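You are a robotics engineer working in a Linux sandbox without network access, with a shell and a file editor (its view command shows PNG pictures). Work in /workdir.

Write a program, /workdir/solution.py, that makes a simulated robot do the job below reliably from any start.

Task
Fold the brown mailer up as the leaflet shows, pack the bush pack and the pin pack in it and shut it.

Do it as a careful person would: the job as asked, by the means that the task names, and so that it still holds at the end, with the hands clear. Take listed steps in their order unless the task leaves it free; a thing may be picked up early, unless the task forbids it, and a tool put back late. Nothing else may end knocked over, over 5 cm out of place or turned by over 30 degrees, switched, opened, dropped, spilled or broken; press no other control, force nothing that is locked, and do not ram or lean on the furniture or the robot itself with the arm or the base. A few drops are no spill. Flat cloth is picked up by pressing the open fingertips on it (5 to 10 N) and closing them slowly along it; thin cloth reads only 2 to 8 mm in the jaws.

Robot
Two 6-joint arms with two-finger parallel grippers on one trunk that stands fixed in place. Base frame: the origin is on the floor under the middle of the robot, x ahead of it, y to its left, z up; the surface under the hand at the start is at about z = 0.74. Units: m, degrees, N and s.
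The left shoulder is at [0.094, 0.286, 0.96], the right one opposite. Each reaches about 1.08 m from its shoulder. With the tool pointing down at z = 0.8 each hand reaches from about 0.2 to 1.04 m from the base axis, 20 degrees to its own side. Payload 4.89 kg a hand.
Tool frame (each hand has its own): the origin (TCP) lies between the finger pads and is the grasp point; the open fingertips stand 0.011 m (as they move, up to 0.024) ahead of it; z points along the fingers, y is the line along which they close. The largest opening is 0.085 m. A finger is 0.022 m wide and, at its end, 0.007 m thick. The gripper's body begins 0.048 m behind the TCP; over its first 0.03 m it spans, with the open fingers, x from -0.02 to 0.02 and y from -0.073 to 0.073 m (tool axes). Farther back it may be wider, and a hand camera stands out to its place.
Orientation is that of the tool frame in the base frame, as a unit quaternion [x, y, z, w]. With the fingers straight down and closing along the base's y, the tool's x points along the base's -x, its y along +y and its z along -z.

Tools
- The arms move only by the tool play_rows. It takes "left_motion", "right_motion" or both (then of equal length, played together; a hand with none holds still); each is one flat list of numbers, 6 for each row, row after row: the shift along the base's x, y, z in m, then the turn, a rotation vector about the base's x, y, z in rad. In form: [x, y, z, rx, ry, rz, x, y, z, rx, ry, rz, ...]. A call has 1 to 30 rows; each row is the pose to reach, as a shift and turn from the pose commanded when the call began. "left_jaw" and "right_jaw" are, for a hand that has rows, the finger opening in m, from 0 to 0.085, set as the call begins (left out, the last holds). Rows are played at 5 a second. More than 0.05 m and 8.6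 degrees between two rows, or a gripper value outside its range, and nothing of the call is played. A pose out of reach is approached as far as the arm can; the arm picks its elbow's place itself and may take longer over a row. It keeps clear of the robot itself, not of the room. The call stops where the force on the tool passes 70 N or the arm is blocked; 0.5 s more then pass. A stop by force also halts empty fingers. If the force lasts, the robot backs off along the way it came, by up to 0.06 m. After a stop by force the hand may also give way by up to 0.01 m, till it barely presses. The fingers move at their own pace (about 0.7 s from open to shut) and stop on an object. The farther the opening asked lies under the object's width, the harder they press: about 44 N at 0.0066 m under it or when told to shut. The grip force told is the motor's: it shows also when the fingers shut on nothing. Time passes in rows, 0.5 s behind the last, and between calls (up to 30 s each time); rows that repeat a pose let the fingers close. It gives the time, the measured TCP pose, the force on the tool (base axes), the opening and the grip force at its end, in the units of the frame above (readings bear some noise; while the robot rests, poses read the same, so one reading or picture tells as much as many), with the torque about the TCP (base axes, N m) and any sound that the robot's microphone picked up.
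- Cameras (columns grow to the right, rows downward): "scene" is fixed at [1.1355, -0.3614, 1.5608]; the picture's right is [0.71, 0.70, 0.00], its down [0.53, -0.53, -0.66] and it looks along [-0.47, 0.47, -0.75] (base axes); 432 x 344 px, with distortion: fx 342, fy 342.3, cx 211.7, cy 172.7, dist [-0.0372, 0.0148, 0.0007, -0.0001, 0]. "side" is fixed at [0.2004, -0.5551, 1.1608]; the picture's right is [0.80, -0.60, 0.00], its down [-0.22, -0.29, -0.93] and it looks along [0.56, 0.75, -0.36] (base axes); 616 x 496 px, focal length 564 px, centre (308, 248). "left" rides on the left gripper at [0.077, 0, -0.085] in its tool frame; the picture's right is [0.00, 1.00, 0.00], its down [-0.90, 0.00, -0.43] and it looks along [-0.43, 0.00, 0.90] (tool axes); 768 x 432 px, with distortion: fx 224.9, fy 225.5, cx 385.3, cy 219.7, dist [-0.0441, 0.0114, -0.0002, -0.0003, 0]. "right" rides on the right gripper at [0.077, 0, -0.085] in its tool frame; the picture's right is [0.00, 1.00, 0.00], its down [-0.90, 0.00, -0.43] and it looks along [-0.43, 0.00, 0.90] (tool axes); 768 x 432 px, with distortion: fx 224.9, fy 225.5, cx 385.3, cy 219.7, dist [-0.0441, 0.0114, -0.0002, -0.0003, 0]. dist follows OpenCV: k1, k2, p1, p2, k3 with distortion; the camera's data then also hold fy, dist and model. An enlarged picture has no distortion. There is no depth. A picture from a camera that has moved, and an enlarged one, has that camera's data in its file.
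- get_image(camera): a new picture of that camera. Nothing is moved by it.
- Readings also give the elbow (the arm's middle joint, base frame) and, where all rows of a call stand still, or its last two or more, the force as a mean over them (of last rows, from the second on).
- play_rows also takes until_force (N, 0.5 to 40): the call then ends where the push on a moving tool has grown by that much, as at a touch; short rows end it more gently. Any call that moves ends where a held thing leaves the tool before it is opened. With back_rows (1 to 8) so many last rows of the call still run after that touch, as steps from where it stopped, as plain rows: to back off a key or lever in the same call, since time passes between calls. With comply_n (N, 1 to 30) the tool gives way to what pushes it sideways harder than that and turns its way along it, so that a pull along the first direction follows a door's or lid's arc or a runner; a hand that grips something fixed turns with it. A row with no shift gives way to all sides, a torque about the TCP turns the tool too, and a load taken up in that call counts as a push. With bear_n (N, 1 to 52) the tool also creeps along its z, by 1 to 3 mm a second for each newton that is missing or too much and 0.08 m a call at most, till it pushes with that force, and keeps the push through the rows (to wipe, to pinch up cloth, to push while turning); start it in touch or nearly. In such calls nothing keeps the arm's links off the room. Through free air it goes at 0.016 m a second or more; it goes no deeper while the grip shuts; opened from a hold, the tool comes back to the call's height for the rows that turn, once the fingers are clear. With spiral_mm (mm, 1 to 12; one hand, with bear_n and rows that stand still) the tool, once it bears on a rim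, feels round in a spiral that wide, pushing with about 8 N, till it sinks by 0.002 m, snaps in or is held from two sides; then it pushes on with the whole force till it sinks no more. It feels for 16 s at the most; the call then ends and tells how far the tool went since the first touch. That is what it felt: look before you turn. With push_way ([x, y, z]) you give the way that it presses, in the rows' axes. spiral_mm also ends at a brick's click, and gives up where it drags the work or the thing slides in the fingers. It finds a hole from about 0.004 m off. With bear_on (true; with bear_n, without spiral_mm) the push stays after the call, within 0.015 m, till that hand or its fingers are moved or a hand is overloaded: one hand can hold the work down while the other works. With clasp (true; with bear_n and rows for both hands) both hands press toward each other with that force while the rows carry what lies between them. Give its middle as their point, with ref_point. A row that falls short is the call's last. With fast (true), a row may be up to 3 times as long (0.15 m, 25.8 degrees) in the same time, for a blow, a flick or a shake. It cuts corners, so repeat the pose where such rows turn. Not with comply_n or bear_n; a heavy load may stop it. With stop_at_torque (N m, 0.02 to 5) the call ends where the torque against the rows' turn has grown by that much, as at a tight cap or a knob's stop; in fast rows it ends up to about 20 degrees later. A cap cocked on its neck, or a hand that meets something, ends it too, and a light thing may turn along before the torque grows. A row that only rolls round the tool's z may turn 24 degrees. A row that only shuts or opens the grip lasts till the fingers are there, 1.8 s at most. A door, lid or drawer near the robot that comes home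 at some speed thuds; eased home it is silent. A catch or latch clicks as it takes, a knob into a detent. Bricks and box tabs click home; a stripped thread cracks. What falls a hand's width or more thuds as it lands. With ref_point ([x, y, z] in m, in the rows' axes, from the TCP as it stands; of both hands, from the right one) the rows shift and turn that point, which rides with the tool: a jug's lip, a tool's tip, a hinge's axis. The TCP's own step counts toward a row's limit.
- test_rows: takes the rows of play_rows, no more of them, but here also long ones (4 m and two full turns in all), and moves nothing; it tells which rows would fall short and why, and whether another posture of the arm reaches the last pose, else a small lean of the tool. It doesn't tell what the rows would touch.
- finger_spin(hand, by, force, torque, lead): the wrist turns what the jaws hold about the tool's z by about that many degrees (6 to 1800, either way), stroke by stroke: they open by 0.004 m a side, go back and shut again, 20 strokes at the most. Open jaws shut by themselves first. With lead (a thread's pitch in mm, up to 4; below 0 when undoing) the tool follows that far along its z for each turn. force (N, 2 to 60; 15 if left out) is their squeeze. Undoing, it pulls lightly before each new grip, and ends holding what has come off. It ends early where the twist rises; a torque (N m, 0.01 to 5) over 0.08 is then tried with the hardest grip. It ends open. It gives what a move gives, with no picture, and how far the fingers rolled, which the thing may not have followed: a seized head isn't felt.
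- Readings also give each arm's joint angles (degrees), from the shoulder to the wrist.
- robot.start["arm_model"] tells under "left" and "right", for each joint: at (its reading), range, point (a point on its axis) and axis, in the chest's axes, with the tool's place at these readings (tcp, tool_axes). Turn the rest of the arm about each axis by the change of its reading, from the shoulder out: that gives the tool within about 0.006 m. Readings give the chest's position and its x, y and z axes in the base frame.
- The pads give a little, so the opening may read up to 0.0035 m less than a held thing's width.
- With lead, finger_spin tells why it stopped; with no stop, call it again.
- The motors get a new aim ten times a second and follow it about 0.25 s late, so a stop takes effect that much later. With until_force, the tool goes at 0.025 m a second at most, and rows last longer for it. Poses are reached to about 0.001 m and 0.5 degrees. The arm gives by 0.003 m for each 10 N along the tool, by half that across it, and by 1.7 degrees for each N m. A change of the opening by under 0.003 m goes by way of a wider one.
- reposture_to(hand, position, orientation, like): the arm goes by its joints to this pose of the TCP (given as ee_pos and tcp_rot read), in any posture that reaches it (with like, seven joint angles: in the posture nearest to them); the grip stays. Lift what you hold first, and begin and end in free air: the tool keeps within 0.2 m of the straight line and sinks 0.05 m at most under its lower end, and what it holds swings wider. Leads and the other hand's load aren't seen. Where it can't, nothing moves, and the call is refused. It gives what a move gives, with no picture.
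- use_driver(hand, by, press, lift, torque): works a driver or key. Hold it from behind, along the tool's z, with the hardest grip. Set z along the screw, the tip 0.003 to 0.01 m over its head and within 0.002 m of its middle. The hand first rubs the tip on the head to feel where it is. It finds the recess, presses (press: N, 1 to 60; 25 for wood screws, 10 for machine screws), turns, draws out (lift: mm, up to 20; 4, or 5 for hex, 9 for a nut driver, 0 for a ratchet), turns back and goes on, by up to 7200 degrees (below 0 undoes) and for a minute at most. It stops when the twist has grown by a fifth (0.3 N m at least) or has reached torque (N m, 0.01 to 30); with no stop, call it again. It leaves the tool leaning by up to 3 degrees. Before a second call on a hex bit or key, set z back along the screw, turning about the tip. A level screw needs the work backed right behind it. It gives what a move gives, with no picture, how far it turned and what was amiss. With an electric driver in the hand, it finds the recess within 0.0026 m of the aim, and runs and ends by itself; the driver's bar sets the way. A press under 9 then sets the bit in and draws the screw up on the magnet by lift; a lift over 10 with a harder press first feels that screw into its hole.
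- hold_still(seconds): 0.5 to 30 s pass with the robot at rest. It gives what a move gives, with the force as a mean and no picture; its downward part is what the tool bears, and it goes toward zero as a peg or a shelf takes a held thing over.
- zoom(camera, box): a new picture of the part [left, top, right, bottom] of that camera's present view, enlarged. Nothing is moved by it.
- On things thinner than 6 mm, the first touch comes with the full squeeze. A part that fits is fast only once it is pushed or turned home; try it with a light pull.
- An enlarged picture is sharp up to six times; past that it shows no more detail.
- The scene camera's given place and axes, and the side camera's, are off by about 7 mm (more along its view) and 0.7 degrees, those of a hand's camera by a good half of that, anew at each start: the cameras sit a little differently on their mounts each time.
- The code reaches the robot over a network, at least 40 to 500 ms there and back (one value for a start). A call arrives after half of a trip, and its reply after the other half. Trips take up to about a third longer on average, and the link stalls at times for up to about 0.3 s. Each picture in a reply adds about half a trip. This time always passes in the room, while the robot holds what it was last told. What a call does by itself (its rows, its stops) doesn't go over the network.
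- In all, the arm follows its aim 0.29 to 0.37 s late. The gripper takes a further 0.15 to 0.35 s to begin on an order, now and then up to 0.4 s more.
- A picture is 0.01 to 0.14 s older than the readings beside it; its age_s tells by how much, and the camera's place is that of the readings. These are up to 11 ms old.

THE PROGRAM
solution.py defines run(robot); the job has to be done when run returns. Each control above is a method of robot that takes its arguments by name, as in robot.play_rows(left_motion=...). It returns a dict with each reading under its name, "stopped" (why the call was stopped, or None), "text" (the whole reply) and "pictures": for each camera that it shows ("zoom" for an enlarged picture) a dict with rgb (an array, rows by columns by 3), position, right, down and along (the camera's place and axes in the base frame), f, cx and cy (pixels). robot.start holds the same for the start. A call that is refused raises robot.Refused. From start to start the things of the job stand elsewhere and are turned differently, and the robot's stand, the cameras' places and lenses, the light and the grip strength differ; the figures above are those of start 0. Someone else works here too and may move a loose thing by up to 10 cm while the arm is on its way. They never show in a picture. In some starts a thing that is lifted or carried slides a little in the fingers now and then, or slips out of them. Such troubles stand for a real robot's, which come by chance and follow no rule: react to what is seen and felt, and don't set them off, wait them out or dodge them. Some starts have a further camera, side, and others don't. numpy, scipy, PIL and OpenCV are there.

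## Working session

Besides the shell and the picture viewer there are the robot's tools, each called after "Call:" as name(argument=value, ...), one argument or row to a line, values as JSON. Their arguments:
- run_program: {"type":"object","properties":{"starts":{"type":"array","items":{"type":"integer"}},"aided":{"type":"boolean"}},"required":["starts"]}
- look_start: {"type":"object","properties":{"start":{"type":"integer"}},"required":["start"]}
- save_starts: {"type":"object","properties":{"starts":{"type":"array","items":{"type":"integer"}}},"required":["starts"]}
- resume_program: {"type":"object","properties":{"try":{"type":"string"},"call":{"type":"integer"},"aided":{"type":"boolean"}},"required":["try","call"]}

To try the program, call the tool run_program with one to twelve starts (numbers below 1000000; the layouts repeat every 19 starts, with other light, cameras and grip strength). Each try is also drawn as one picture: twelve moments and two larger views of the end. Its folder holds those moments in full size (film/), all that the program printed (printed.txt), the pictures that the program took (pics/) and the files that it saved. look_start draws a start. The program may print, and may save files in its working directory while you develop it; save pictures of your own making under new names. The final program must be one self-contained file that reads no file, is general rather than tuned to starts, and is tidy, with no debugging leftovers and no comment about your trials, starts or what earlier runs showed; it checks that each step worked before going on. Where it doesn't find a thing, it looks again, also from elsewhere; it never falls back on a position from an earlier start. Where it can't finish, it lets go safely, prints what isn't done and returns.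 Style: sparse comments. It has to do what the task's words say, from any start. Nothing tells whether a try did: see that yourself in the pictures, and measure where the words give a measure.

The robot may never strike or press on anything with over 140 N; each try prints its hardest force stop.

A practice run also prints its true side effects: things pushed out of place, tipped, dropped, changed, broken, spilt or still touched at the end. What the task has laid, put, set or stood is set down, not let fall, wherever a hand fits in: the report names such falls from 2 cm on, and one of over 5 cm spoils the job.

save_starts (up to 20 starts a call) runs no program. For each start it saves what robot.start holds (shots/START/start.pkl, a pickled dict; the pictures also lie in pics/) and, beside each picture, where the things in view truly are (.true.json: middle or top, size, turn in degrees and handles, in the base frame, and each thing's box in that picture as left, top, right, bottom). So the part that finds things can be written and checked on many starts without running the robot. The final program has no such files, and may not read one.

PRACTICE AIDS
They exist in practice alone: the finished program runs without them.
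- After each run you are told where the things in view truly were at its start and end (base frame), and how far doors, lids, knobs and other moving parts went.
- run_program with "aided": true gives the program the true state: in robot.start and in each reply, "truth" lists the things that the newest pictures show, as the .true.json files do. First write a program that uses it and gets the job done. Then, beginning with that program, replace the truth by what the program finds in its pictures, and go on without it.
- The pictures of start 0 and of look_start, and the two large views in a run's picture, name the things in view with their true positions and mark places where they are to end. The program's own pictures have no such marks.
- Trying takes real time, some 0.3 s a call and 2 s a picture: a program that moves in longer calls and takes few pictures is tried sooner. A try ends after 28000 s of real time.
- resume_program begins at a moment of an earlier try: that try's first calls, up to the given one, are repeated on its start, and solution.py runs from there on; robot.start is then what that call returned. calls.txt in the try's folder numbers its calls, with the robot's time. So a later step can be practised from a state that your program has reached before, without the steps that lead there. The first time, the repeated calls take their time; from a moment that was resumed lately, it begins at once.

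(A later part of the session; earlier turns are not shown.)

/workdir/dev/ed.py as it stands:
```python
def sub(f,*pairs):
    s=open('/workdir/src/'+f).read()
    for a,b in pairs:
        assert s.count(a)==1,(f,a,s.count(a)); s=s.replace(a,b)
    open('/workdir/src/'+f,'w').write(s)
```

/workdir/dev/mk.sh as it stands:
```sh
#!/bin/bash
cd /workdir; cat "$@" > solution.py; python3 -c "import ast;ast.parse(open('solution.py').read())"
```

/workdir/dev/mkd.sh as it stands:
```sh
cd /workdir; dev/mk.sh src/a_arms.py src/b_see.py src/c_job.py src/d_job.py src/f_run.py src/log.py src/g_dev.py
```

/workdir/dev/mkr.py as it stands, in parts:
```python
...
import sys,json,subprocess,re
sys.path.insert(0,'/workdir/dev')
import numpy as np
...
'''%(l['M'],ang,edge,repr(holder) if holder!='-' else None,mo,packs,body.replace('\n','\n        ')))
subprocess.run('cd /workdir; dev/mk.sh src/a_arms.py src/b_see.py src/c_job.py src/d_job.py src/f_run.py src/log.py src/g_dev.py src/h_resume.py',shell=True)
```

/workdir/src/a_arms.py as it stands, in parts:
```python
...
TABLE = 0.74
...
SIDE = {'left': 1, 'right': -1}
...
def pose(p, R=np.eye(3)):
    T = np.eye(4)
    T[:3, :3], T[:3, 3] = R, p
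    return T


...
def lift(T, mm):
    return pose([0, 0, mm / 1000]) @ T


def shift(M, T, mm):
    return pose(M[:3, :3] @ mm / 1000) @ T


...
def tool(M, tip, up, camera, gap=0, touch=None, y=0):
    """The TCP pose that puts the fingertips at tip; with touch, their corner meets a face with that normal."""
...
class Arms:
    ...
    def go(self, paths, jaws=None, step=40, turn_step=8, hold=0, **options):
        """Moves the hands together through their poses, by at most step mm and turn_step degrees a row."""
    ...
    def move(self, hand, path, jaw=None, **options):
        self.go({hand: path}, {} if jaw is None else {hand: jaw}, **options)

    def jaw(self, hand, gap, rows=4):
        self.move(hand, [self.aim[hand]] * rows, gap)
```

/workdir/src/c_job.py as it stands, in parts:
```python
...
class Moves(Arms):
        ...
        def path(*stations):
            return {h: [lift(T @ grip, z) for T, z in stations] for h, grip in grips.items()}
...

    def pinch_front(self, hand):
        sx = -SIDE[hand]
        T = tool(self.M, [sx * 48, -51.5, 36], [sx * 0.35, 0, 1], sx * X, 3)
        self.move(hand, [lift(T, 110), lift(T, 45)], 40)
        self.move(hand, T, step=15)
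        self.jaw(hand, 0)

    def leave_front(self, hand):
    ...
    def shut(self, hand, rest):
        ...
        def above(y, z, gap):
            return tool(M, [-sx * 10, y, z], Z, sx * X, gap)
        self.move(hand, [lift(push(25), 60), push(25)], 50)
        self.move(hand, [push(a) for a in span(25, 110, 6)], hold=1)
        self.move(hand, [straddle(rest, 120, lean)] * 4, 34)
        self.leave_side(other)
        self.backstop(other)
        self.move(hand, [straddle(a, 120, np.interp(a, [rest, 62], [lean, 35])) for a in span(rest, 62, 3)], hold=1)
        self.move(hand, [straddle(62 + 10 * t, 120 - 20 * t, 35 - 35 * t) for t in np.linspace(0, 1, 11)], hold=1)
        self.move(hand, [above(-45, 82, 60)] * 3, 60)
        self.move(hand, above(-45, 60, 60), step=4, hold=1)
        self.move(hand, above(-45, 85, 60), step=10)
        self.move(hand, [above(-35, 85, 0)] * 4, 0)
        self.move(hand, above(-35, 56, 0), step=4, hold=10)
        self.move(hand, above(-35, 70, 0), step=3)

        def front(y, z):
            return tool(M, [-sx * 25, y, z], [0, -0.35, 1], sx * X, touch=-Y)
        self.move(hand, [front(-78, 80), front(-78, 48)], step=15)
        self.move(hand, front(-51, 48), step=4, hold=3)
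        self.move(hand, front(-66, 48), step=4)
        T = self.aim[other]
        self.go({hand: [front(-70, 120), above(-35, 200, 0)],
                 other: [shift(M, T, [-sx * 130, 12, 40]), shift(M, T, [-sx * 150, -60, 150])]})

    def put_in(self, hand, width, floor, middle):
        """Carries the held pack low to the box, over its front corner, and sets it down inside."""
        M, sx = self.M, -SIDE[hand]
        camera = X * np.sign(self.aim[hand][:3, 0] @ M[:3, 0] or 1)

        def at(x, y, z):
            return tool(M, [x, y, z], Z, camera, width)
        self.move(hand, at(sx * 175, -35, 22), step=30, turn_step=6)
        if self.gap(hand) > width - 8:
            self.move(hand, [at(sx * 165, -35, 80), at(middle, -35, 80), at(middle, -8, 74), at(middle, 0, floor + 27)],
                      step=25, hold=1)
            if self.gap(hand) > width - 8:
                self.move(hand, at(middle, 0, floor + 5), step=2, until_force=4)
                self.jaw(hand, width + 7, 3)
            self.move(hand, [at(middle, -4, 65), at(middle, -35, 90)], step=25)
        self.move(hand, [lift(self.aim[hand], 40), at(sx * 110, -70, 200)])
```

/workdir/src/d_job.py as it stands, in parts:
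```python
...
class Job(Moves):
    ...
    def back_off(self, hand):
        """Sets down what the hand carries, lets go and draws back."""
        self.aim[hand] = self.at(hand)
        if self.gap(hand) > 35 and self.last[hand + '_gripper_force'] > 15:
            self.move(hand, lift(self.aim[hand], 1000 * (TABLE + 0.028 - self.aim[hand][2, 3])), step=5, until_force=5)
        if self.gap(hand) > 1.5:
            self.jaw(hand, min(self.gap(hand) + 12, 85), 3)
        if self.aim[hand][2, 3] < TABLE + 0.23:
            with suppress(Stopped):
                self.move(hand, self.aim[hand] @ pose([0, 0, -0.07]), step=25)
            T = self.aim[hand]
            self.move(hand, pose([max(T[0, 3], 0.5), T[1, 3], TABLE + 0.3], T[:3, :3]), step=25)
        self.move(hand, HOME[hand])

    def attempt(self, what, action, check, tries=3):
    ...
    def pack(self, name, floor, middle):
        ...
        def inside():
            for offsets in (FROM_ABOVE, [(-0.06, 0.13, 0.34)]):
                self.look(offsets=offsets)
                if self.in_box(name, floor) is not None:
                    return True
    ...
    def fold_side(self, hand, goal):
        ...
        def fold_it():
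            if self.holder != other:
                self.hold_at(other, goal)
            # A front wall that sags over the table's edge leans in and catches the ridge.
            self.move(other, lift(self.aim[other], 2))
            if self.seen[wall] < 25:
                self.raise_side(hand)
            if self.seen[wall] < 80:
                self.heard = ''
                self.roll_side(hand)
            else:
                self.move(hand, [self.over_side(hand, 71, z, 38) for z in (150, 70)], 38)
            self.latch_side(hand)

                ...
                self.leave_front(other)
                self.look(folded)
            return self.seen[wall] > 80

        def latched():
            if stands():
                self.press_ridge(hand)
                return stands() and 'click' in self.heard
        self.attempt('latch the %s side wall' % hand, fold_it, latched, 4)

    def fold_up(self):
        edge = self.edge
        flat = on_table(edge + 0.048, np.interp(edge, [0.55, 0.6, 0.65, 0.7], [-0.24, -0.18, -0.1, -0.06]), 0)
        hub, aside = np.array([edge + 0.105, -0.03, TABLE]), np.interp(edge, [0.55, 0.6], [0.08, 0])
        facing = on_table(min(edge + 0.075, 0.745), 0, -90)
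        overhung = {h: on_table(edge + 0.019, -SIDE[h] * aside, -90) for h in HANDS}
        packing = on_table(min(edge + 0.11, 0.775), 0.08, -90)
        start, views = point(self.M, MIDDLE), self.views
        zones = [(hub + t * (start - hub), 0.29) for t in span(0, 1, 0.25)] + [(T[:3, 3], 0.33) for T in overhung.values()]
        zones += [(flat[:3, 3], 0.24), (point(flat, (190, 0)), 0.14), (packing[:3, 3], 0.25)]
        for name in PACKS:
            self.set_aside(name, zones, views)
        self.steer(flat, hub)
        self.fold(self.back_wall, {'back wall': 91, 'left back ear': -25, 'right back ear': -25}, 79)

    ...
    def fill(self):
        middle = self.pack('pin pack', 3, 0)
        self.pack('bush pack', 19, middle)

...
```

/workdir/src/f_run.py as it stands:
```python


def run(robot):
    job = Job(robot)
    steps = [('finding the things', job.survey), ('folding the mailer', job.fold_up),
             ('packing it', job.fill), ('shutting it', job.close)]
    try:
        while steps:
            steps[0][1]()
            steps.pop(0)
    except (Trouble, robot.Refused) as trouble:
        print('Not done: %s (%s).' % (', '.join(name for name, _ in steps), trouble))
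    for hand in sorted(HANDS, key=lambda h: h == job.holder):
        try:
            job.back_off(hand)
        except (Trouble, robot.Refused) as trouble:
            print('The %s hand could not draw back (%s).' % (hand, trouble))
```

```bash
cd /workdir; python3 - <<'E'
import sys; sys.path.insert(0,'/workdir/dev')
from ed import sub
sub('c_job.py',("""    def pinch_front(self, hand):
        sx = -SIDE[hand]
        T = tool(self.M, [sx * 48, -51.5, 36], [sx * 0.35, 0, 1], sx * X, 3)
        self.move(hand, [lift(T, 110), lift(T, 45)], 40)
        self.move(hand, T, step=15)
        self.jaw(hand, 0)
""","""    def front_grip(self, hand):
        sx = -SIDE[hand]
        return tool(self.M, [sx * 48, -51.5, 36], [sx * 0.35, 0, 1], sx * X, 3)

    def pinch_front(self, hand):
        T = self.front_grip(hand)
        self.move(hand, [lift(T, 110), lift(T, 45)], 40)
        self.move(hand, T, step=15)
        self.jaw(hand, 0)

    def raise_front(self, hand, mm):
        T = self.aim[hand]
        self.move(hand, lift(T, mm + 1000 * (self.front_grip(hand) - T)[2, 3]))
"""),
("""        sx = -SIDE[hand]

        def at(x, y, z):
            return tool(self.M, [sx * x, y, z], [sx, 0.4, 0.8], -Y, touch=Y)
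        self.move(hand, [shift(self.M, self.aim[hand], [sx * 90, 0, 0]), at(150, 75, 70), at(25, 75, 28)], 0)
""","""        sx, lean = -SIDE[hand], np.interp(self.M[0, 3], [0.71, 0.76], [0.4, 0.22])

        def at(x, y, z):
            return tool(self.M, [sx * x, y, z], [sx, lean, 0.8], -Y, touch=Y)
        self.move(hand, [shift(self.M, self.aim[hand], [sx * 90, 0, 0]), at(150, 72, 70), at(25, 72, 28)], 0)
"""),
("""        self.move(hand, above(-35, 56, 0), step=4, hold=10)
        self.move(hand, above(-35, 70, 0), step=3)

        def front(y, z):
            return tool(M, [-sx * 25, y, z], [0, -0.35, 1], sx * X, touch=-Y)
        self.move(hand, [front(-78, 80), front(-78, 48)], step=15)
        self.move(hand, front(-51, 48), step=4, hold=3)
        self.move(hand, front(-66, 48), step=4)
        T = self.aim[other]
        self.go({hand: [front(-70, 120), above(-35, 200, 0)],
""","""        press_lid()
        self.move(hand, [front(-78, 80), front(-78, 48)], step=15)
        self.move(hand, front(-51, 48), step=4, hold=3)
        self.move(hand, front(-66, 48), step=4)
        self.move(hand, [front(-70, 100), above(-35, 100, 0), above(-35, 75, 0)], step=20)
        press_lid()
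        T = self.aim[other]
        self.go({hand: above(-35, 200, 0),
"""),
("""            return tool(M, [-sx * 10, y, z], Z, sx * X, gap)
""","""            return tool(M, [-sx * 10, y, z], Z, sx * X, gap)

        def front(y, z):
            return tool(M, [-sx * 25, y, z], [0, -0.35, 1], sx * X, touch=-Y)

        def press_lid():
            self.move(hand, above(-35, 56, 0), step=4, hold=8)
            self.move(hand, above(-35, 70, 0), step=3)
"""),
("""        \"\"\"Carries the held pack low to the box, over its front corner, and sets it down inside.\"\"\"
        M, sx = self.M, -SIDE[hand]
        camera = X * np.sign(self.aim[hand][:3, 0] @ M[:3, 0] or 1)
""","""        \"\"\"Carries the held pack low to the box, over its front corner, and sets it down inside.

        On the box's floor it goes crosswise, since that deep the fingers only fit along the box.
        \"\"\"
        M, sx = self.M, -SIDE[hand]
        camera = -Y if floor < 10 else X * np.sign(self.aim[hand][:3, 0] @ M[:3, 0] or 1)
"""),
("at(middle, -35, 80), at(middle, -8, 74), at(middle, 0, floor + 27)]","at(middle, -35, 80), at(middle, 1, 76), at(middle, 1, floor + 27)]"),
("at(middle, 0, floor + 5)","at(middle, 1, floor + 5)"))
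sub('d_job.py',("""            self.move(other, lift(self.aim[other], 2))
""","""            self.raise_front(other, 2.5)
"""),
("""        self.attempt('latch the %s side wall' % hand, fold_it, latched, 4)
""","""        self.attempt('latch the %s side wall' % hand, fold_it, latched, 4)
        if self.holder:
            self.raise_front(other, 0)
"""),
("""        middle = self.pack('pin pack', 3, 0)
        self.pack('bush pack', 19, middle)""","""        middle = self.pack('bush pack', 3, 0)
        self.pack('pin pack', 19, middle)"""),
("min(edge + 0.11, 0.775)","min(edge + 0.11, 0.768)"),
("""            T = self.aim[hand]
            self.move(hand, pose([max(T[0, 3], 0.5), T[1, 3], TABLE + 0.3], T[:3, :3]), step=25)
""","""            T = self.aim[hand]
            with suppress(Stopped):
                self.move(hand, pose([max(T[0, 3], 0.5), T[1, 3], TABLE + 0.3], T[:3, :3]), step=25)
"""))
E
grep -n "fill\|find" runs/037_start265/log.txt | sed -n 1,400p | awk -F'[: ]' '$2>200' | head -3 | cut -c1-100; python3 dev/lg.py 037_start265 225 265 '#'
```

```text
302:266 630s take/find: bw=85 fw=88 llw=93 lwt=93 l=-12 rbe=89 rfe=89 riw=86 rlw=94 row=90 rwt=93 tf
303:267 633s find/photograph: lfe=89 liw=86 llw=93 low=90 lwt=93 rbe=89 rfe=89 riw=86 rlw=94 row=90 
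304:268 -1s find/photograph*get_: lfe=89 liw=86 llw=93 low=90 lwt=93 rbe=89 rfe=89 riw=86 rlw=94 row
225 # look 0.775,0.079,-89.8 err 0.2,-0.3,-0.8 q 0.94 bw=87/84 fw=89/90
234 # look 0.775,0.080,-89.1 err -1.8,0.0,-0.1 q 0.97 bw=87/91 fw=89/90 rw=95/95
242 # look 0.773,0.081,-88.8 err -0.6,0.4,0.2 q 0.93 bw=87/90 fw=89/87
251 # look 0.774,0.080,-88.9 err -0.9,-0.4,0.1 q 0.93 bw=87/89 fw=89/86 lw=93/93
259 # look 0.774,0.080,-88.7 err -0.4,-0.1,0.3 q 0.90 bw=87/83 fw=89/86 f=45/45 l=-13/-13
265 # look 0.773,0.081,-89.4 err -1.1,-0.7,0.6 q 0.97 bw=87/86 fw=89/88
```

```bash
cd /workdir; sh dev/mkd.sh
```

```text
(no output)
```

Call:
run_program(
  starts=[284,272,274,275,270],
  aided=true,
)

```text
start 284: the program ran to its end; ended at 906 s after 351 calls; force stops 0; side effects: none; picture: runs/039_start284/film.png
truly, at the start (base frame, m): brown mailer middle [0.848, 0.08, 0.741], turned 39.0 degrees; bush pack middle [0.8, 0.383, 0.748], turned 51.0 degrees; brown mailer inside top [0.845, 0.083, 0.743], turned 39.0 degrees; pin pack middle [0.785, -0.271, 0.748], turned -13.0 degrees; brown mailer tuck flap middle [0.701, 0.263, 0.741], turned to -0.0 degrees (shut 90.0, open 0.0); brown mailer lid middle [0.748, 0.204, 0.741], turned to -0.0 degrees (shut 90.0, open 0.0); brown mailer left lid wing middle [0.671, 0.143, 0.741], turned to 0.0 degrees (shut 90.0, open 0.0); brown mailer right lid wing middle [0.825, 0.266, 0.741], turned to 0.0 degrees (shut 90.0, open 0.0); brown mailer left inner wall middle [0.706, -0.033, 0.741], turned to -0.0 degrees (shut 90.0, open 0.0); brown mailer back wall middle [0.797, 0.143, 0.741], turned to -0.0 degrees (shut 90.0, open 0.0); brown mailer left wall top middle [0.731, -0.014, 0.741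], turned to -0.0 degrees (shut 90.0, open 0.0); brown mailer left back ear middle [0.714, 0.075, 0.741], turned to 0.0 degrees (shut 90.0, open 0.0); brown mailer right back ear middle [0.882, 0.209, 0.741], turned to 0.0 degrees (shut 90.0, open 0.0); brown mailer left outer wall middle [0.756, 0.007, 0.741], turned to -0.0 degrees (shut 90.0, open 0.0); brown mailer left front ear middle [0.813, -0.049, 0.741], turned to -0.0 degrees (shut 90.0, open 0.0); brown mailer right outer wall middle [0.94, 0.153, 0.741], turned to -0.0 degrees (shut 90.0, open 0.0)
truly, at the end (base frame, m): brown mailer middle [0.766, 0.081, 0.741], turned -90.0 degrees; bush pack middle [0.769, 0.08, 0.751], turned 1.0 degrees; brown mailer inside top [0.77, 0.081, 0.743], turned -90.0 degrees; pin pack middle [0.766, 0.078, 0.767], turned -89.0 degrees; brown mailer left wall top middle [0.766, 0.166, 0.8], turned to 89.6 degrees (shut 90.0, open 0.0); brown mailer left front ear middle [0.737, 0.166, 0.769], turned to 89.4 degrees (shut 90.0, open 0.0); brown mailer left outer wall middle [0.766, 0.17, 0.771], turned to 89.5 degrees (shut 90.0, open 0.0); brown mailer left inner wall middle [0.766, 0.162, 0.771], turned to 89.7 degrees (shut 90.0, open 0.0); brown mailer left lid wing middle [0.768, 0.157, 0.776], turned to 93.0 degrees (shut 90.0, open 0.0); brown mailer left back ear middle [0.794, 0.166, 0.769], turned to 89.4 degrees (shut 90.0, open 0.0); brown mailer front wall middle [0.715, 0.081, 0.77], turned to 90.1 degrees (shut 90.0, open 0.0); brown mailer tuck flap middle [0.718, 0.081, 0.769], turned to 87.1 degrees (shut 90.0, open 0.0)
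truly, parts that move: brown mailer tuck flap turns from 90 (shut) to 0 (open) degrees: -0 at the start, -4.1 to 118.4 on the way, 87.1 at the end; brown mailer lid turns from 90 (shut) to 0 (open) degrees: -0 at the start, -39.9 to 92.3 on the way, 92.3 at the end; brown mailer left lid wing turns from 90 (shut) to 0 (open) degrees: 0 at the start, 0 to 159.5 on the way, 93 at the end; brown mailer right lid wing turns from 90 (shut) to 0 (open) degrees: 0 at the start, 0 to 160 on the way, 92.8 at the end; brown mailer left inner wall turns from 90 (shut) to 0 (open) degrees: -0 at the start, -0 to 107.4 on the way, 89.7 at the end; brown mailer back wall turns from 90 (shut) to 0 (open) degrees: -0 at the start, -0 to 153.9 on the way, 90.3 at the end; brown mailer left wall top turns from 90 (shut) to 0 (open) degrees: -0 at the start, -0 to 99.2 on the way, 89.6 at the end; brown mailer left back ear turns from 90 (shut) to 0 (open) degrees: 0 at the start, -49.9 to 152.4 on the way, 89.4 at the end

start 272: the program ran to its end; ended at 882 s after 339 calls; force stops 0; side effects: none; picture: runs/039_start272/film.png
truly, at the start (base frame, m): brown mailer middle [0.71, 0.037, 0.741], turned 128.0 degrees; bush pack middle [0.682, 0.317, 0.748], turned -108.0 degrees; brown mailer inside top [0.706, 0.034, 0.743], turned 128.0 degrees; pin pack middle [0.822, -0.2, 0.748], turned 179.0 degrees; brown mailer left lid wing middle [0.644, -0.139, 0.741], turned to 0.0 degrees (shut 90.0, open 0.0); brown mailer left back ear middle [0.713, -0.097, 0.741], turned to 0.0 degrees (shut 90.0, open 0.0); brown mailer left inner wall middle [0.821, -0.106, 0.741], turned to -0.0 degrees (shut 90.0, open 0.0); brown mailer left wall top middle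 [0.802, -0.081, 0.741], turned to -0.0 degrees (shut 90.0, open 0.0); brown mailer right inner wall middle [0.598, 0.18, 0.741], turned to 0.0 degrees (shut 90.0, open 0.0); brown mailer tuck flap middle [0.525, -0.108, 0.741], turned to -0.0 degrees (shut 90.0, open 0.0); brown mailer left outer wall middle [0.782, -0.056, 0.741], turned to -0.0 degrees (shut 90.0, open 0.0); brown mailer lid middle [0.584, -0.062, 0.741], turned to -0.0 degrees (shut 90.0, open 0.0); brown mailer right wall top middle [0.617, 0.155, 0.741], turned to -0.0 degrees (shut 90.0, open 0.0); brown mailer right front ear middle [0.706, 0.17, 0.741], turned to -0.0 degrees (shut 90.0, open 0.0); brown mailer right outer wall middle [0.637, 0.129, 0.741], turned to -0.0 degrees (shut 90.0, open 0.0); brown mailer back wall middle [0.646, -0.013, 0.741], turned to -0.0 degrees (shut 90.0, open 0.0)
truly, at the end (base frame, m): brown mailer middle [0.658, 0.08, 0.741], turned -89.0 degrees; bush pack middle [0.662, 0.079, 0.751], turned 180.0 degrees; brown mailer inside top [0.662, 0.08, 0.743], turned -89.0 degrees; pin pack middle [0.66, 0.077, 0.767], turned 92.0 degrees; brown mailer left wall top middle [0.656, 0.165, 0.799], turned to 93.1 degrees (shut 90.0, open 0.0); brown mailer left front ear middle [0.627, 0.164, 0.769], turned to 89.4 degrees (shut 90.0, open 0.0); brown mailer left outer wall middle [0.656, 0.168, 0.771], turned to 89.5 degrees (shut 90.0, open 0.0); brown mailer left inner wall middle [0.656, 0.161, 0.771], turned to 86.2 degrees (shut 90.0, open 0.0); brown mailer left lid wing middle [0.658, 0.155, 0.776], turned to 95.2 degrees (shut 90.0, open 0.0); brown mailer left back ear middle [0.685, 0.165, 0.769], turned to 89.5 degrees (shut 90.0, open 0.0); brown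 mailer lid middle [0.659, 0.08, 0.797], turned to 91.7 degrees (shut 90.0, open 0.0); brown mailer front wall middle [0.606, 0.079, 0.77], turned to 89.5 degrees (shut 90.0, open 0.0); brown mailer tuck flap middle [0.609, 0.079, 0.769], turned to 87.8 degrees (shut 90.0, open 0.0); brown mailer back wall middle [0.709, 0.081, 0.771], turned to 91.0 degrees (shut 90.0, open 0.0)
truly, parts that move: brown mailer left lid wing turns from 90 (shut) to 0 (open) degrees: 0 at the start, 0 to 163.8 on the way, 95.2 at the end; brown mailer left back ear turns from 90 (shut) to 0 (open) degrees: 0 at the start, -48.6 to 153.2 on the way, 89.5 at the end; brown mailer left inner wall turns from 90 (shut) to 0 (open) degrees: -0 at the start, -0 to 109 on the way, 86.2 at the end; brown mailer left wall top turns from 90 (shut) to 0 (open) degrees: -0 at the start, -0.1 to 99.4 on the way, 93.1 at the end; brown mailer right inner wall turns from 90 (shut) to 0 (open) degrees: 0 at the start, 0 to 109.5 on the way, 87.7 at the end; brown mailer tuck flap turns from 90 (shut) to 0 (open) degrees: -0 at the start, -4.1 to 119.7 on the way, 87.8 at the end; brown mailer left outer wall turns from 90 (shut) to 0 (open) degrees: -0 at the start, -1.5 to 90.4 on the way, 89.5 at the end; brown mailer lid turns from 90 (shut) to 0 (open) degrees: -0 at the start, -41 to 91.7 on the way, 91.7 at the end

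start 274: the program ran to its end; ended at 815 s after 324 calls; force stops 0; side effects: none; picture: runs/039_start274/film.png
truly, at the start (base frame, m): brown mailer middle [0.758, 0.027, 0.741], turned -96.0 degrees; bush pack middle [0.817, 0.412, 0.748], turned -3.0 degrees; brown mailer inside top [0.762, 0.026, 0.743], turned -96.0 degrees; pin pack middle [0.767, -0.313, 0.748], turned -168.0 degrees; brown mailer right front ear middle [0.668, -0.072, 0.741], turned to -0.0 degrees (shut 90.0, open 0.0); brown mailer left inner wall middle [0.776, 0.207, 0.741], turned to -0.0 degrees (shut 90.0, open 0.0); brown mailer right inner wall middle [0.739, -0.154, 0.741], turned to -0.0 degrees (shut 90.0, open 0.0); brown mailer right wall top middle [0.743, -0.122, 0.741], turned to -0.0 degrees (shut 90.0, open 0.0); brown mailer left wall top middle [0.773, 0.176, 0.741], turned to -0.0 degrees (shut 90.0, open 0.0); brown mailer right outer wall middle [0.746, -0.09, 0.741], turned to -0.0 degrees (shut 90.0, open 0.0); brown mailer front wall middle [0.678, 0.035, 0.741], turned to 0.0 degrees (shut 90.0, open 0.0); brown mailer left front ear middle [0.69, 0.142, 0.741], turned to -0.0 degrees (shut 90.0, open 0.0); brown mailer left outer wall middle [0.77, 0.143, 0.741], turned to -0.0 degrees (shut 90.0, open 0.0); brown mailer right back ear middle [0.826, -0.088, 0.741], turned to 0.0 degrees (shut 90.0, open 0.0); brown mailer left back ear middle [0.848, 0.125, 0.741], turned to 0.0 degrees (shut 90.0, open 0.0)
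truly, at the end (base frame, m): brown mailer middle [0.76, 0.079, 0.741], turned -90.0 degrees; bush pack middle [0.762, 0.078, 0.751], turned -1.0 degrees; brown mailer inside top [0.764, 0.079, 0.743], turned -90.0 degrees; pin pack middle [0.76, 0.079, 0.767], turned -90.0 degrees; brown mailer left wall top middle [0.76, 0.164, 0.799], turned to 92.3 degrees (shut 90.0, open 0.0); brown mailer left front ear middle [0.73, 0.164, 0.769], turned to 89.4 degrees (shut 90.0, open 0.0); brown mailer left outer wall middle [0.76, 0.167, 0.771], turned to 89.5 degrees (shut 90.0, open 0.0); brown mailer left inner wall middle [0.76, 0.16, 0.771], turned to 87.0 degrees (shut 90.0, open 0.0); brown mailer left lid wing middle [0.761, 0.154, 0.776], turned to 94.8 degrees (shut 90.0, open 0.0); brown mailer left back ear middle [0.788, 0.164, 0.769], turned to 89.5 degrees (shut 90.0, open 0.0); brown mailer front wall middle [0.708, 0.079, 0.77], turned to 89.1 degrees (shut 90.0, open 0.0); brown mailer tuck flap middle [0.711, 0.079, 0.769], turned to 88.2 degrees (shut 90.0, open 0.0); brown mailer lid middle [0.76, 0.079, 0.797], turned to 91.4 degrees (shut 90.0, open 0.0)
truly, parts that move: brown mailer right front ear turns from 90 (shut) to 0 (open) degrees: -0 at the start, -27.8 to 156.2 on the way, 89.4 at the end; brown mailer left inner wall turns from 90 (shut) to 0 (open) degrees: -0 at the start, -0 to 109.6 on the way, 87 at the end; brown mailer right inner wall turns from 90 (shut) to 0 (open) degrees: -0 at the start, -0 to 107.9 on the way, 87.6 at the end; brown mailer right wall top turns from 90 (shut) to 0 (open) degrees: -0 at the start, -0.2 to 99.3 on the way, 91.7 at the end; brown mailer left wall top turns from 90 (shut) to 0 (open) degrees: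 -0 at the start, -0 to 99.2 on the way, 92.3 at the end; brown mailer right outer wall turns from 90 (shut) to 0 (open) degrees: -0 at the start, -0 to 90.4 on the way, 89.5 at the end; brown mailer front wall turns from 90 (shut) to 0 (open) degrees: 0 at the start, 0 to 148.4 on the way, 89.1 at the end; brown mailer left front ear turns from 90 (shut) to 0 (open) degrees: -0 at the start, -27.8 to 156.7 on the way, 89.4 at the end

start 275: the program ran to its end; ended at 840 s after 310 calls; force stops 0; side effects: none; picture: runs/039_start275/film.png
truly, at the start (base frame, m): brown mailer middle [0.802, 0.097, 0.741], turned -5.0 degrees; bush pack middle [0.652, 0.462, 0.748], turned 94.0 degrees; brown mailer inside top [0.802, 0.101, 0.743], turned -5.0 degrees; pin pack middle [0.692, -0.061, 0.748], turned 148.0 degrees; brown mailer left front ear middle [0.687, 0.028, 0.741], turned to -0.0 degrees (shut 90.0, open 0.0); brown mailer left lid wing middle [0.719, 0.265, 0.741], turned to 0.0 degrees (shut 90.0, open 0.0); brown mailer front wall middle [0.794, 0.017, 0.741], turned to 0.0 degrees (shut 90.0, open 0.0); brown mailer left back ear middle [0.702, 0.185, 0.741], turned to 0.0 degrees (shut 90.0, open 0.0); brown mailer left outer wall middle [0.685, 0.108, 0.741], turned to -0.0 degrees (shut 90.0, open 0.0); brown mailer left wall top middle [0.652, 0.111, 0.741], turned to -0.0 degrees (shut 90.0, open 0.0); brown mailer left inner wall middle [0.621, 0.114, 0.741], turned to -0.0 degrees (shut 90.0, open 0.0); brown mailer tuck flap middle [0.824, 0.33, 0.741], turned to -0.0 degrees (shut 90.0, open 0.0); brown mailer lid middle [0.817, 0.256, 0.741], turned to -0.0 degrees (shut 90.0, open 0.0); brown mailer right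 front ear middle [0.901, 0.008, 0.741], turned to -0.0 degrees (shut 90.0, open 0.0); brown mailer back wall middle [0.809, 0.177, 0.741], turned to -0.0 degrees (shut 90.0, open 0.0); brown mailer right outer wall middle [0.919, 0.086, 0.741], turned to -0.0 degrees (shut 90.0, open 0.0)
truly, at the end (base frame, m): brown mailer middle [0.659, 0.081, 0.741], turned -90.0 degrees; bush pack middle [0.662, 0.08, 0.751], turned -180.0 degrees; brown mailer inside top [0.663, 0.081, 0.743], turned -90.0 degrees; pin pack middle [0.662, 0.08, 0.767], turned 90.0 degrees; brown mailer left wall top middle [0.659, 0.166, 0.799], turned to 92.8 degrees (shut 90.0, open 0.0); brown mailer left front ear middle [0.629, 0.166, 0.769], turned to 89.4 degrees (shut 90.0, open 0.0); brown mailer left outer wall middle [0.659, 0.17, 0.771], turned to 89.5 degrees (shut 90.0, open 0.0); brown mailer left inner wall middle [0.659, 0.162, 0.771], turned to 86.4 degrees (shut 90.0, open 0.0); brown mailer left lid wing middle [0.66, 0.156, 0.776], turned to 96.0 degrees (shut 90.0, open 0.0); brown mailer left back ear middle [0.687, 0.166, 0.769], turned to 89.5 degrees (shut 90.0, open 0.0); brown mailer lid middle [0.659, 0.081, 0.797], turned to 91.4 degrees (shut 90.0, open 0.0); brown mailer front wall middle [0.607, 0.081, 0.77], turned to 89.2 degrees (shut 90.0, open 0.0); brown mailer tuck flap middle [0.61, 0.081, 0.769], turned to 88.2 degrees (shut 90.0, open 0.0); brown mailer back wall middle [0.71, 0.081, 0.771], turned to 91.3 degrees (shut 90.0, open 0.0)
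truly, parts that move: brown mailer left front ear turns from 90 (shut) to 0 (open) degrees: -0 at the start, -52.3 to 154.9 on the way, 89.4 at the end; brown mailer left lid wing turns from 90 (shut) to 0 (open) degrees: 0 at the start, 0 to 165.6 on the way, 96 at the end; brown mailer front wall turns from 90 (shut) to 0 (open) degrees: 0 at the start, 0 to 154.9 on the way, 89.2 at the end; brown mailer left back ear turns from 90 (shut) to 0 (open) degrees: 0 at the start, -52.2 to 154.9 on the way, 89.5 at the end; brown mailer left outer wall turns from 90 (shut) to 0 (open) degrees: -0 at the start, -1.5 to 90.4 on the way, 89.5 at the end; brown mailer left wall top turns from 90 (shut) to 0 (open) degrees: -0 at the start, -0 to 99.3 on the way, 92.8 at the end; brown mailer left inner wall turns from 90 (shut) to 0 (open) degrees: -0 at the start, -0 to 108.8 on the way, 86.4 at the end; brown mailer tuck flap turns from 90 (shut) to 0 (open) degrees: -0 at the start, -4.5 to 115.2 on the way, 88.2 at the end

start 270: the program ran to its end; ended at 707 s after 314 calls; force stops 0; side effects: none; picture: runs/039_start270/film.png
truly, at the start (base frame, m): brown mailer middle [0.786, -0.015, 0.741], turned -120.0 degrees; bush pack middle [0.905, 0.365, 0.748], turned 12.0 degrees; brown mailer inside top [0.789, -0.017, 0.743], turned -120.0 degrees; pin pack middle [0.718, -0.376, 0.748], turned -38.0 degrees; brown mailer right inner wall middle [0.696, -0.172, 0.741], turned to -0.0 degrees (shut 90.0, open 0.0); brown mailer right wall top middle [0.712, -0.145, 0.741], turned to -0.0 degrees (shut 90.0, open 0.0); brown mailer right front ear middle [0.664, -0.069, 0.741], turned to -0.0 degrees (shut 90.0, open 0.0); brown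 mailer right outer wall middle [0.728, -0.117, 0.741], turned to -0.0 degrees (shut 90.0, open 0.0); brown mailer left front ear middle [0.77, 0.118, 0.741], turned to -0.0 degrees (shut 90.0, open 0.0); brown mailer right back ear middle [0.801, -0.147, 0.741], turned to 0.0 degrees (shut 90.0, open 0.0); brown mailer left inner wall middle [0.875, 0.143, 0.741], turned to -0.0 degrees (shut 90.0, open 0.0); brown mailer left wall top middle [0.86, 0.116, 0.741], turned to -0.0 degrees (shut 90.0, open 0.0); brown mailer front wall middle [0.716, 0.025, 0.741], turned to 0.0 degrees (shut 90.0, open 0.0); brown mailer left outer wall middle [0.844, 0.087, 0.741], turned to -0.0 degrees (shut 90.0, open 0.0); brown mailer right lid wing middle [0.876, -0.179, 0.741], turned to 0.0 degrees (shut 90.0, open 0.0); brown mailer back wall middle [0.856, -0.055, 0.741], turned to -0.0 degrees (shut 90.0, open 0.0)
truly, at the end (base frame, m): brown mailer middle [0.757, 0.079, 0.741], turned -90.0 degrees; bush pack middle [0.756, 0.079, 0.751], turned -1.0 degrees; brown mailer inside top [0.761, 0.079, 0.743], turned -90.0 degrees; pin pack middle [0.757, 0.077, 0.767], turned -90.0 degrees; brown mailer left wall top middle [0.757, 0.164, 0.799], turned to 92.7 degrees (shut 90.0, open 0.0); brown mailer left front ear middle [0.727, 0.164, 0.769], turned to 89.4 degrees (shut 90.0, open 0.0); brown mailer left outer wall middle [0.757, 0.168, 0.771], turned to 89.5 degrees (shut 90.0, open 0.0); brown mailer left inner wall middle [0.757, 0.161, 0.771], turned to 86.6 degrees (shut 90.0, open 0.0); brown mailer left lid wing middle [0.758, 0.154, 0.776], turned to 94.9 degrees (shut 90.0, open 0.0); brown mailer left back ear middle [0.785, 0.164, 0.769], turned to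 89.5 degrees (shut 90.0, open 0.0); brown mailer front wall middle [0.705, 0.079, 0.77], turned to 89.1 degrees (shut 90.0, open 0.0); brown mailer tuck flap middle [0.708, 0.079, 0.769], turned to 88.2 degrees (shut 90.0, open 0.0); brown mailer lid middle [0.757, 0.079, 0.797], turned to 91.4 degrees (shut 90.0, open 0.0)
truly, parts that move: brown mailer right inner wall turns from 90 (shut) to 0 (open) degrees: -0 at the start, -0 to 110 on the way, 87.2 at the end; brown mailer right wall top turns from 90 (shut) to 0 (open) degrees: -0 at the start, -0.1 to 99.2 on the way, 92.1 at the end; brown mailer right front ear turns from 90 (shut) to 0 (open) degrees: -0 at the start, -27.8 to 157.3 on the way, 89.4 at the end; brown mailer right outer wall turns from 90 (shut) to 0 (open) degrees: -0 at the start, -0 to 90.4 on the way, 89.5 at the end; brown mailer left front ear turns from 90 (shut) to 0 (open) degrees: -0 at the start, -27.8 to 156.7 on the way, 89.4 at the end; brown mailer right back ear turns from 90 (shut) to 0 (open) degrees: 0 at the start, -46.9 to 150.8 on the way, 89.5 at the end; brown mailer left inner wall turns from 90 (shut) to 0 (open) degrees: -0 at the start, -0 to 109.8 on the way, 86.6 at the end; brown mailer left wall top turns from 90 (shut) to 0 (open) degrees: -0 at the start, -0 to 99.2 on the way, 92.7 at the end
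```

```bash
cd /workdir; sh dev/mkf.sh; wc solution.py; cat dev/mkf.sh; cat src/a_arms.py
```

```text
 1205  7122 55623 solution.py
cd /workdir; dev/mk.sh src/a_arms.py src/b_see.py src/c_job.py src/d_job.py src/f_run.py
"""Folds the brown mailer, packs it and shuts it.

Poses are 4x4 matrices in the base frame (m). Places on the mailer are in mm in its own frame:
origin in the middle of its floor, X toward its right side wall, Y toward the lid, Z up.
"""
import re
from contextlib import suppress

import cv2
import numpy as np
from scipy.spatial.transform import Rotation

X, Y, Z = np.eye(3)
TABLE = 0.74
HANDS = ('left', 'right')
OTHER = {'left': 'right', 'right': 'left'}
SIDE = {'left': 1, 'right': -1}
DOWN = np.diag([-1.0, 1.0, -1.0])


class Trouble(Exception):
    pass


class Stopped(Trouble):
    pass


# ---------------------------------------------------------------- geometry

def unit(v):
    return np.asarray(v, float) / np.linalg.norm(v)


def cs(deg):
    return np.cos(np.radians(deg)), np.sin(np.radians(deg))


def span(a, b, step=8):
    return np.linspace(a, b, int(np.ceil(abs(b - a) / step)) + 1)


def rot(axis, deg):
    return Rotation.from_rotvec(unit(axis) * np.radians(deg)).as_matrix()


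def pose(p, R=np.eye(3)):
    T = np.eye(4)
    T[:3, :3], T[:3, 3] = R, p
    return T


def on_table(x, y, yaw):
    return pose([x, y, TABLE], rot(Z, yaw))


def yaw_of(T):
    return np.degrees(np.arctan2(T[1, 0], T[0, 0]))


def frame(z, x):
    z = unit(z)
    x = unit(np.asarray(x, float) - np.dot(x, z) * z)
    return np.column_stack([x, np.cross(z, x), z])


def turn(A, B):
    return Rotation.from_matrix(B[:3, :3] @ A[:3, :3].T).as_rotvec()


def apart(A, B):
    return np.linalg.norm(A[:3, 3] - B[:3, 3]), np.degrees(np.linalg.norm(turn(A, B)))


def blend(A, B, t):
    R = Rotation.from_rotvec(t * turn(A, B)).as_matrix() @ A[:3, :3]
    return pose(A[:3, 3] + t * (B[:3, 3] - A[:3, 3]), R)


def between(A, B, t):
    """Blends lean and roll separately, so that the wrist never rolls through its dead zone."""
    def split(T):
        axis = np.cross(-Z, T[:3, 2])
        lean = axis / max(np.linalg.norm(axis), 1e-9) * np.arccos(np.clip(-T[2, 2], -1, 1))
        return np.r_[T[:3, 3], lean, yaw_of(Rotation.from_rotvec(-lean).as_matrix() @ T[:3, :3] @ DOWN)]
    p = (1 - t) * split(A) + t * split(B)
    return pose(p[:3], Rotation.from_rotvec(p[3:6]).as_matrix() @ rot(Z, p[6]) @ DOWN)


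def point(M, p):
    return M[:3, :3] @ np.r_[p, 0][:3] / 1000 + M[:3, 3]


def lift(T, mm):
    return pose([0, 0, mm / 1000]) @ T


def shift(M, T, mm):
    return pose(M[:3, :3] @ mm / 1000) @ T


def tip_depth(gap):
    return np.sqrt(57.5 ** 2 - (gap / 2 - 5.7) ** 2) - 33.2


def tool(M, tip, up, camera, gap=0, touch=None, y=0):
    """The TCP pose that puts the fingertips at tip; with touch, their corner meets a face with that normal."""
    R = frame(-np.asarray(up, float), camera)
    reach = np.array([0, y, tip_depth(gap)])
    if touch is not None:
        reach[:2] -= np.array([10, 6.5]) * np.tanh(6 * (R.T @ touch)[:2])
    return M @ pose((np.asarray(tip, float) - R @ reach) / 1000, R)


def viewpoint(target, offset, roll=0):
    """The TCP pose from which the hand camera, at target + offset, sees the target beside the fingers."""
    R = frame(-np.asarray(offset, float), rot(Z, roll) @ -X) @ rot(Y, 8)
    return pose(np.add(target, offset) - R @ [0.077, 0, -0.085], R)


def reach(hand, p):
    return np.hypot(p[0] - 0.06, p[1] - 0.42 * SIDE[hand])


HOME = {h: pose([0.55, 0.4 * SIDE[h], 1.03], DOWN) for h in HANDS}


# ---------------------------------------------------------------- arms

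class Arms:
    def __init__(self, robot):
        self.robot = robot
        self.last = robot.start
        self.aim = {h: self.at(h) for h in HANDS}
        self.heard = ''

    def at(self, hand):
        return pose(self.last[hand + '_ee_pos'], Rotation.from_quat(self.last[hand + '_tcp_rot']).as_matrix())

    def force(self, hand):
        return np.array(self.last[hand + '_wrist_force'])

    def gap(self, hand):
        return 1000 * self.last[hand + '_finger_gap']

    def wait(self, seconds):
        self.last = self.robot.hold_still(seconds=seconds)

    def play(self, rows, jaws, options):
        """Plays up to 30 rows; returns how many are done with, or None after a wanted touch."""
        args = {h + '_jaw': gap / 1000 for h, gap in jaws.items()}
        for h, poses in rows.items():
            steps = [np.r_[T[:3, 3] - self.aim[h][:3, 3], turn(self.aim[h], T)] for T in poses]
            args[h + '_motion'] = np.round(np.ravel(steps), 6).tolist()
        self.last = self.robot.play_rows(**args, **options)
        text, count = self.last['text'], len(next(iter(rows.values())))
        self.heard += ' '.join(line for line in text.split('\n') if 'heard' in line)
        if not self.last['stopped'] and 'out of reach' not in text:
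            self.aim.update({h: poses[-1] for h, poses in rows.items()})
            return count
        if "on the row's line" in text:
            for h, poses in rows.items():
                way, here = [self.aim[h]] + poses, self.at(h)
                passed = [blend(A, B, t) for A, B in zip(way, way[1:]) for t in np.linspace(0, 1, 21)]
                self.aim[h] = min(passed, key=lambda T: np.dot(apart(T, here), [1, 0.001]))
            return None
        self.aim.update({h: self.at(h) for h in rows})
        if 'left the tool' in text:
            return min(int(re.search(r'row (\d+)', text).group(1)), count) - 1
        raise Stopped(self.last['stopped'] or 'a pose is out of reach')

    def go(self, paths, jaws=None, step=40, turn_step=8, hold=0, **options):
        """Moves the hands together through their poses, by at most step mm and turn_step degrees a row."""
        jaws = jaws or {}
        paths = {h: p if isinstance(p, list) else [p] for h, p in paths.items()}
        while True:
            legs = max(len(p) for p in paths.values())
            ways = {h: [self.aim[h]] + p + p[-1:] * (legs - len(p)) for h, p in paths.items()}
            rows = {h: [] for h in ways}
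            for i in range(legs):
                count = 1
                for way in ways.values():
                    leg = [between(way[i], way[i + 1], t) for t in np.linspace(0, 1, 7)]
                    length, angle = 6 * np.max([apart(A, B) for A, B in zip(leg, leg[1:])], 0)
                    count = max(count, int(np.ceil(max(1000 * length / step, angle / turn_step) - 1e-6)))
                for h, way in ways.items():
                    rows[h] += [between(way[i], way[i + 1], (j + 1) / count) for j in range(count)]
            rows = {h: r + r[-1:] * hold for h, r in rows.items()}
            done = self.play({h: r[:30] for h, r in rows.items()}, jaws, options)
            if done is None:
                return
            paths, jaws, hold = {h: r[done:] for h, r in rows.items()}, {}, 0
            if not all(paths.values()):
                return

    def move(self, hand, path, jaw=None, **options):
        self.go({hand: path}, {} if jaw is None else {hand: jaw}, **options)

    def jaw(self, hand, gap, rows=4):
        self.move(hand, [self.aim[hand]] * rows, gap)
```

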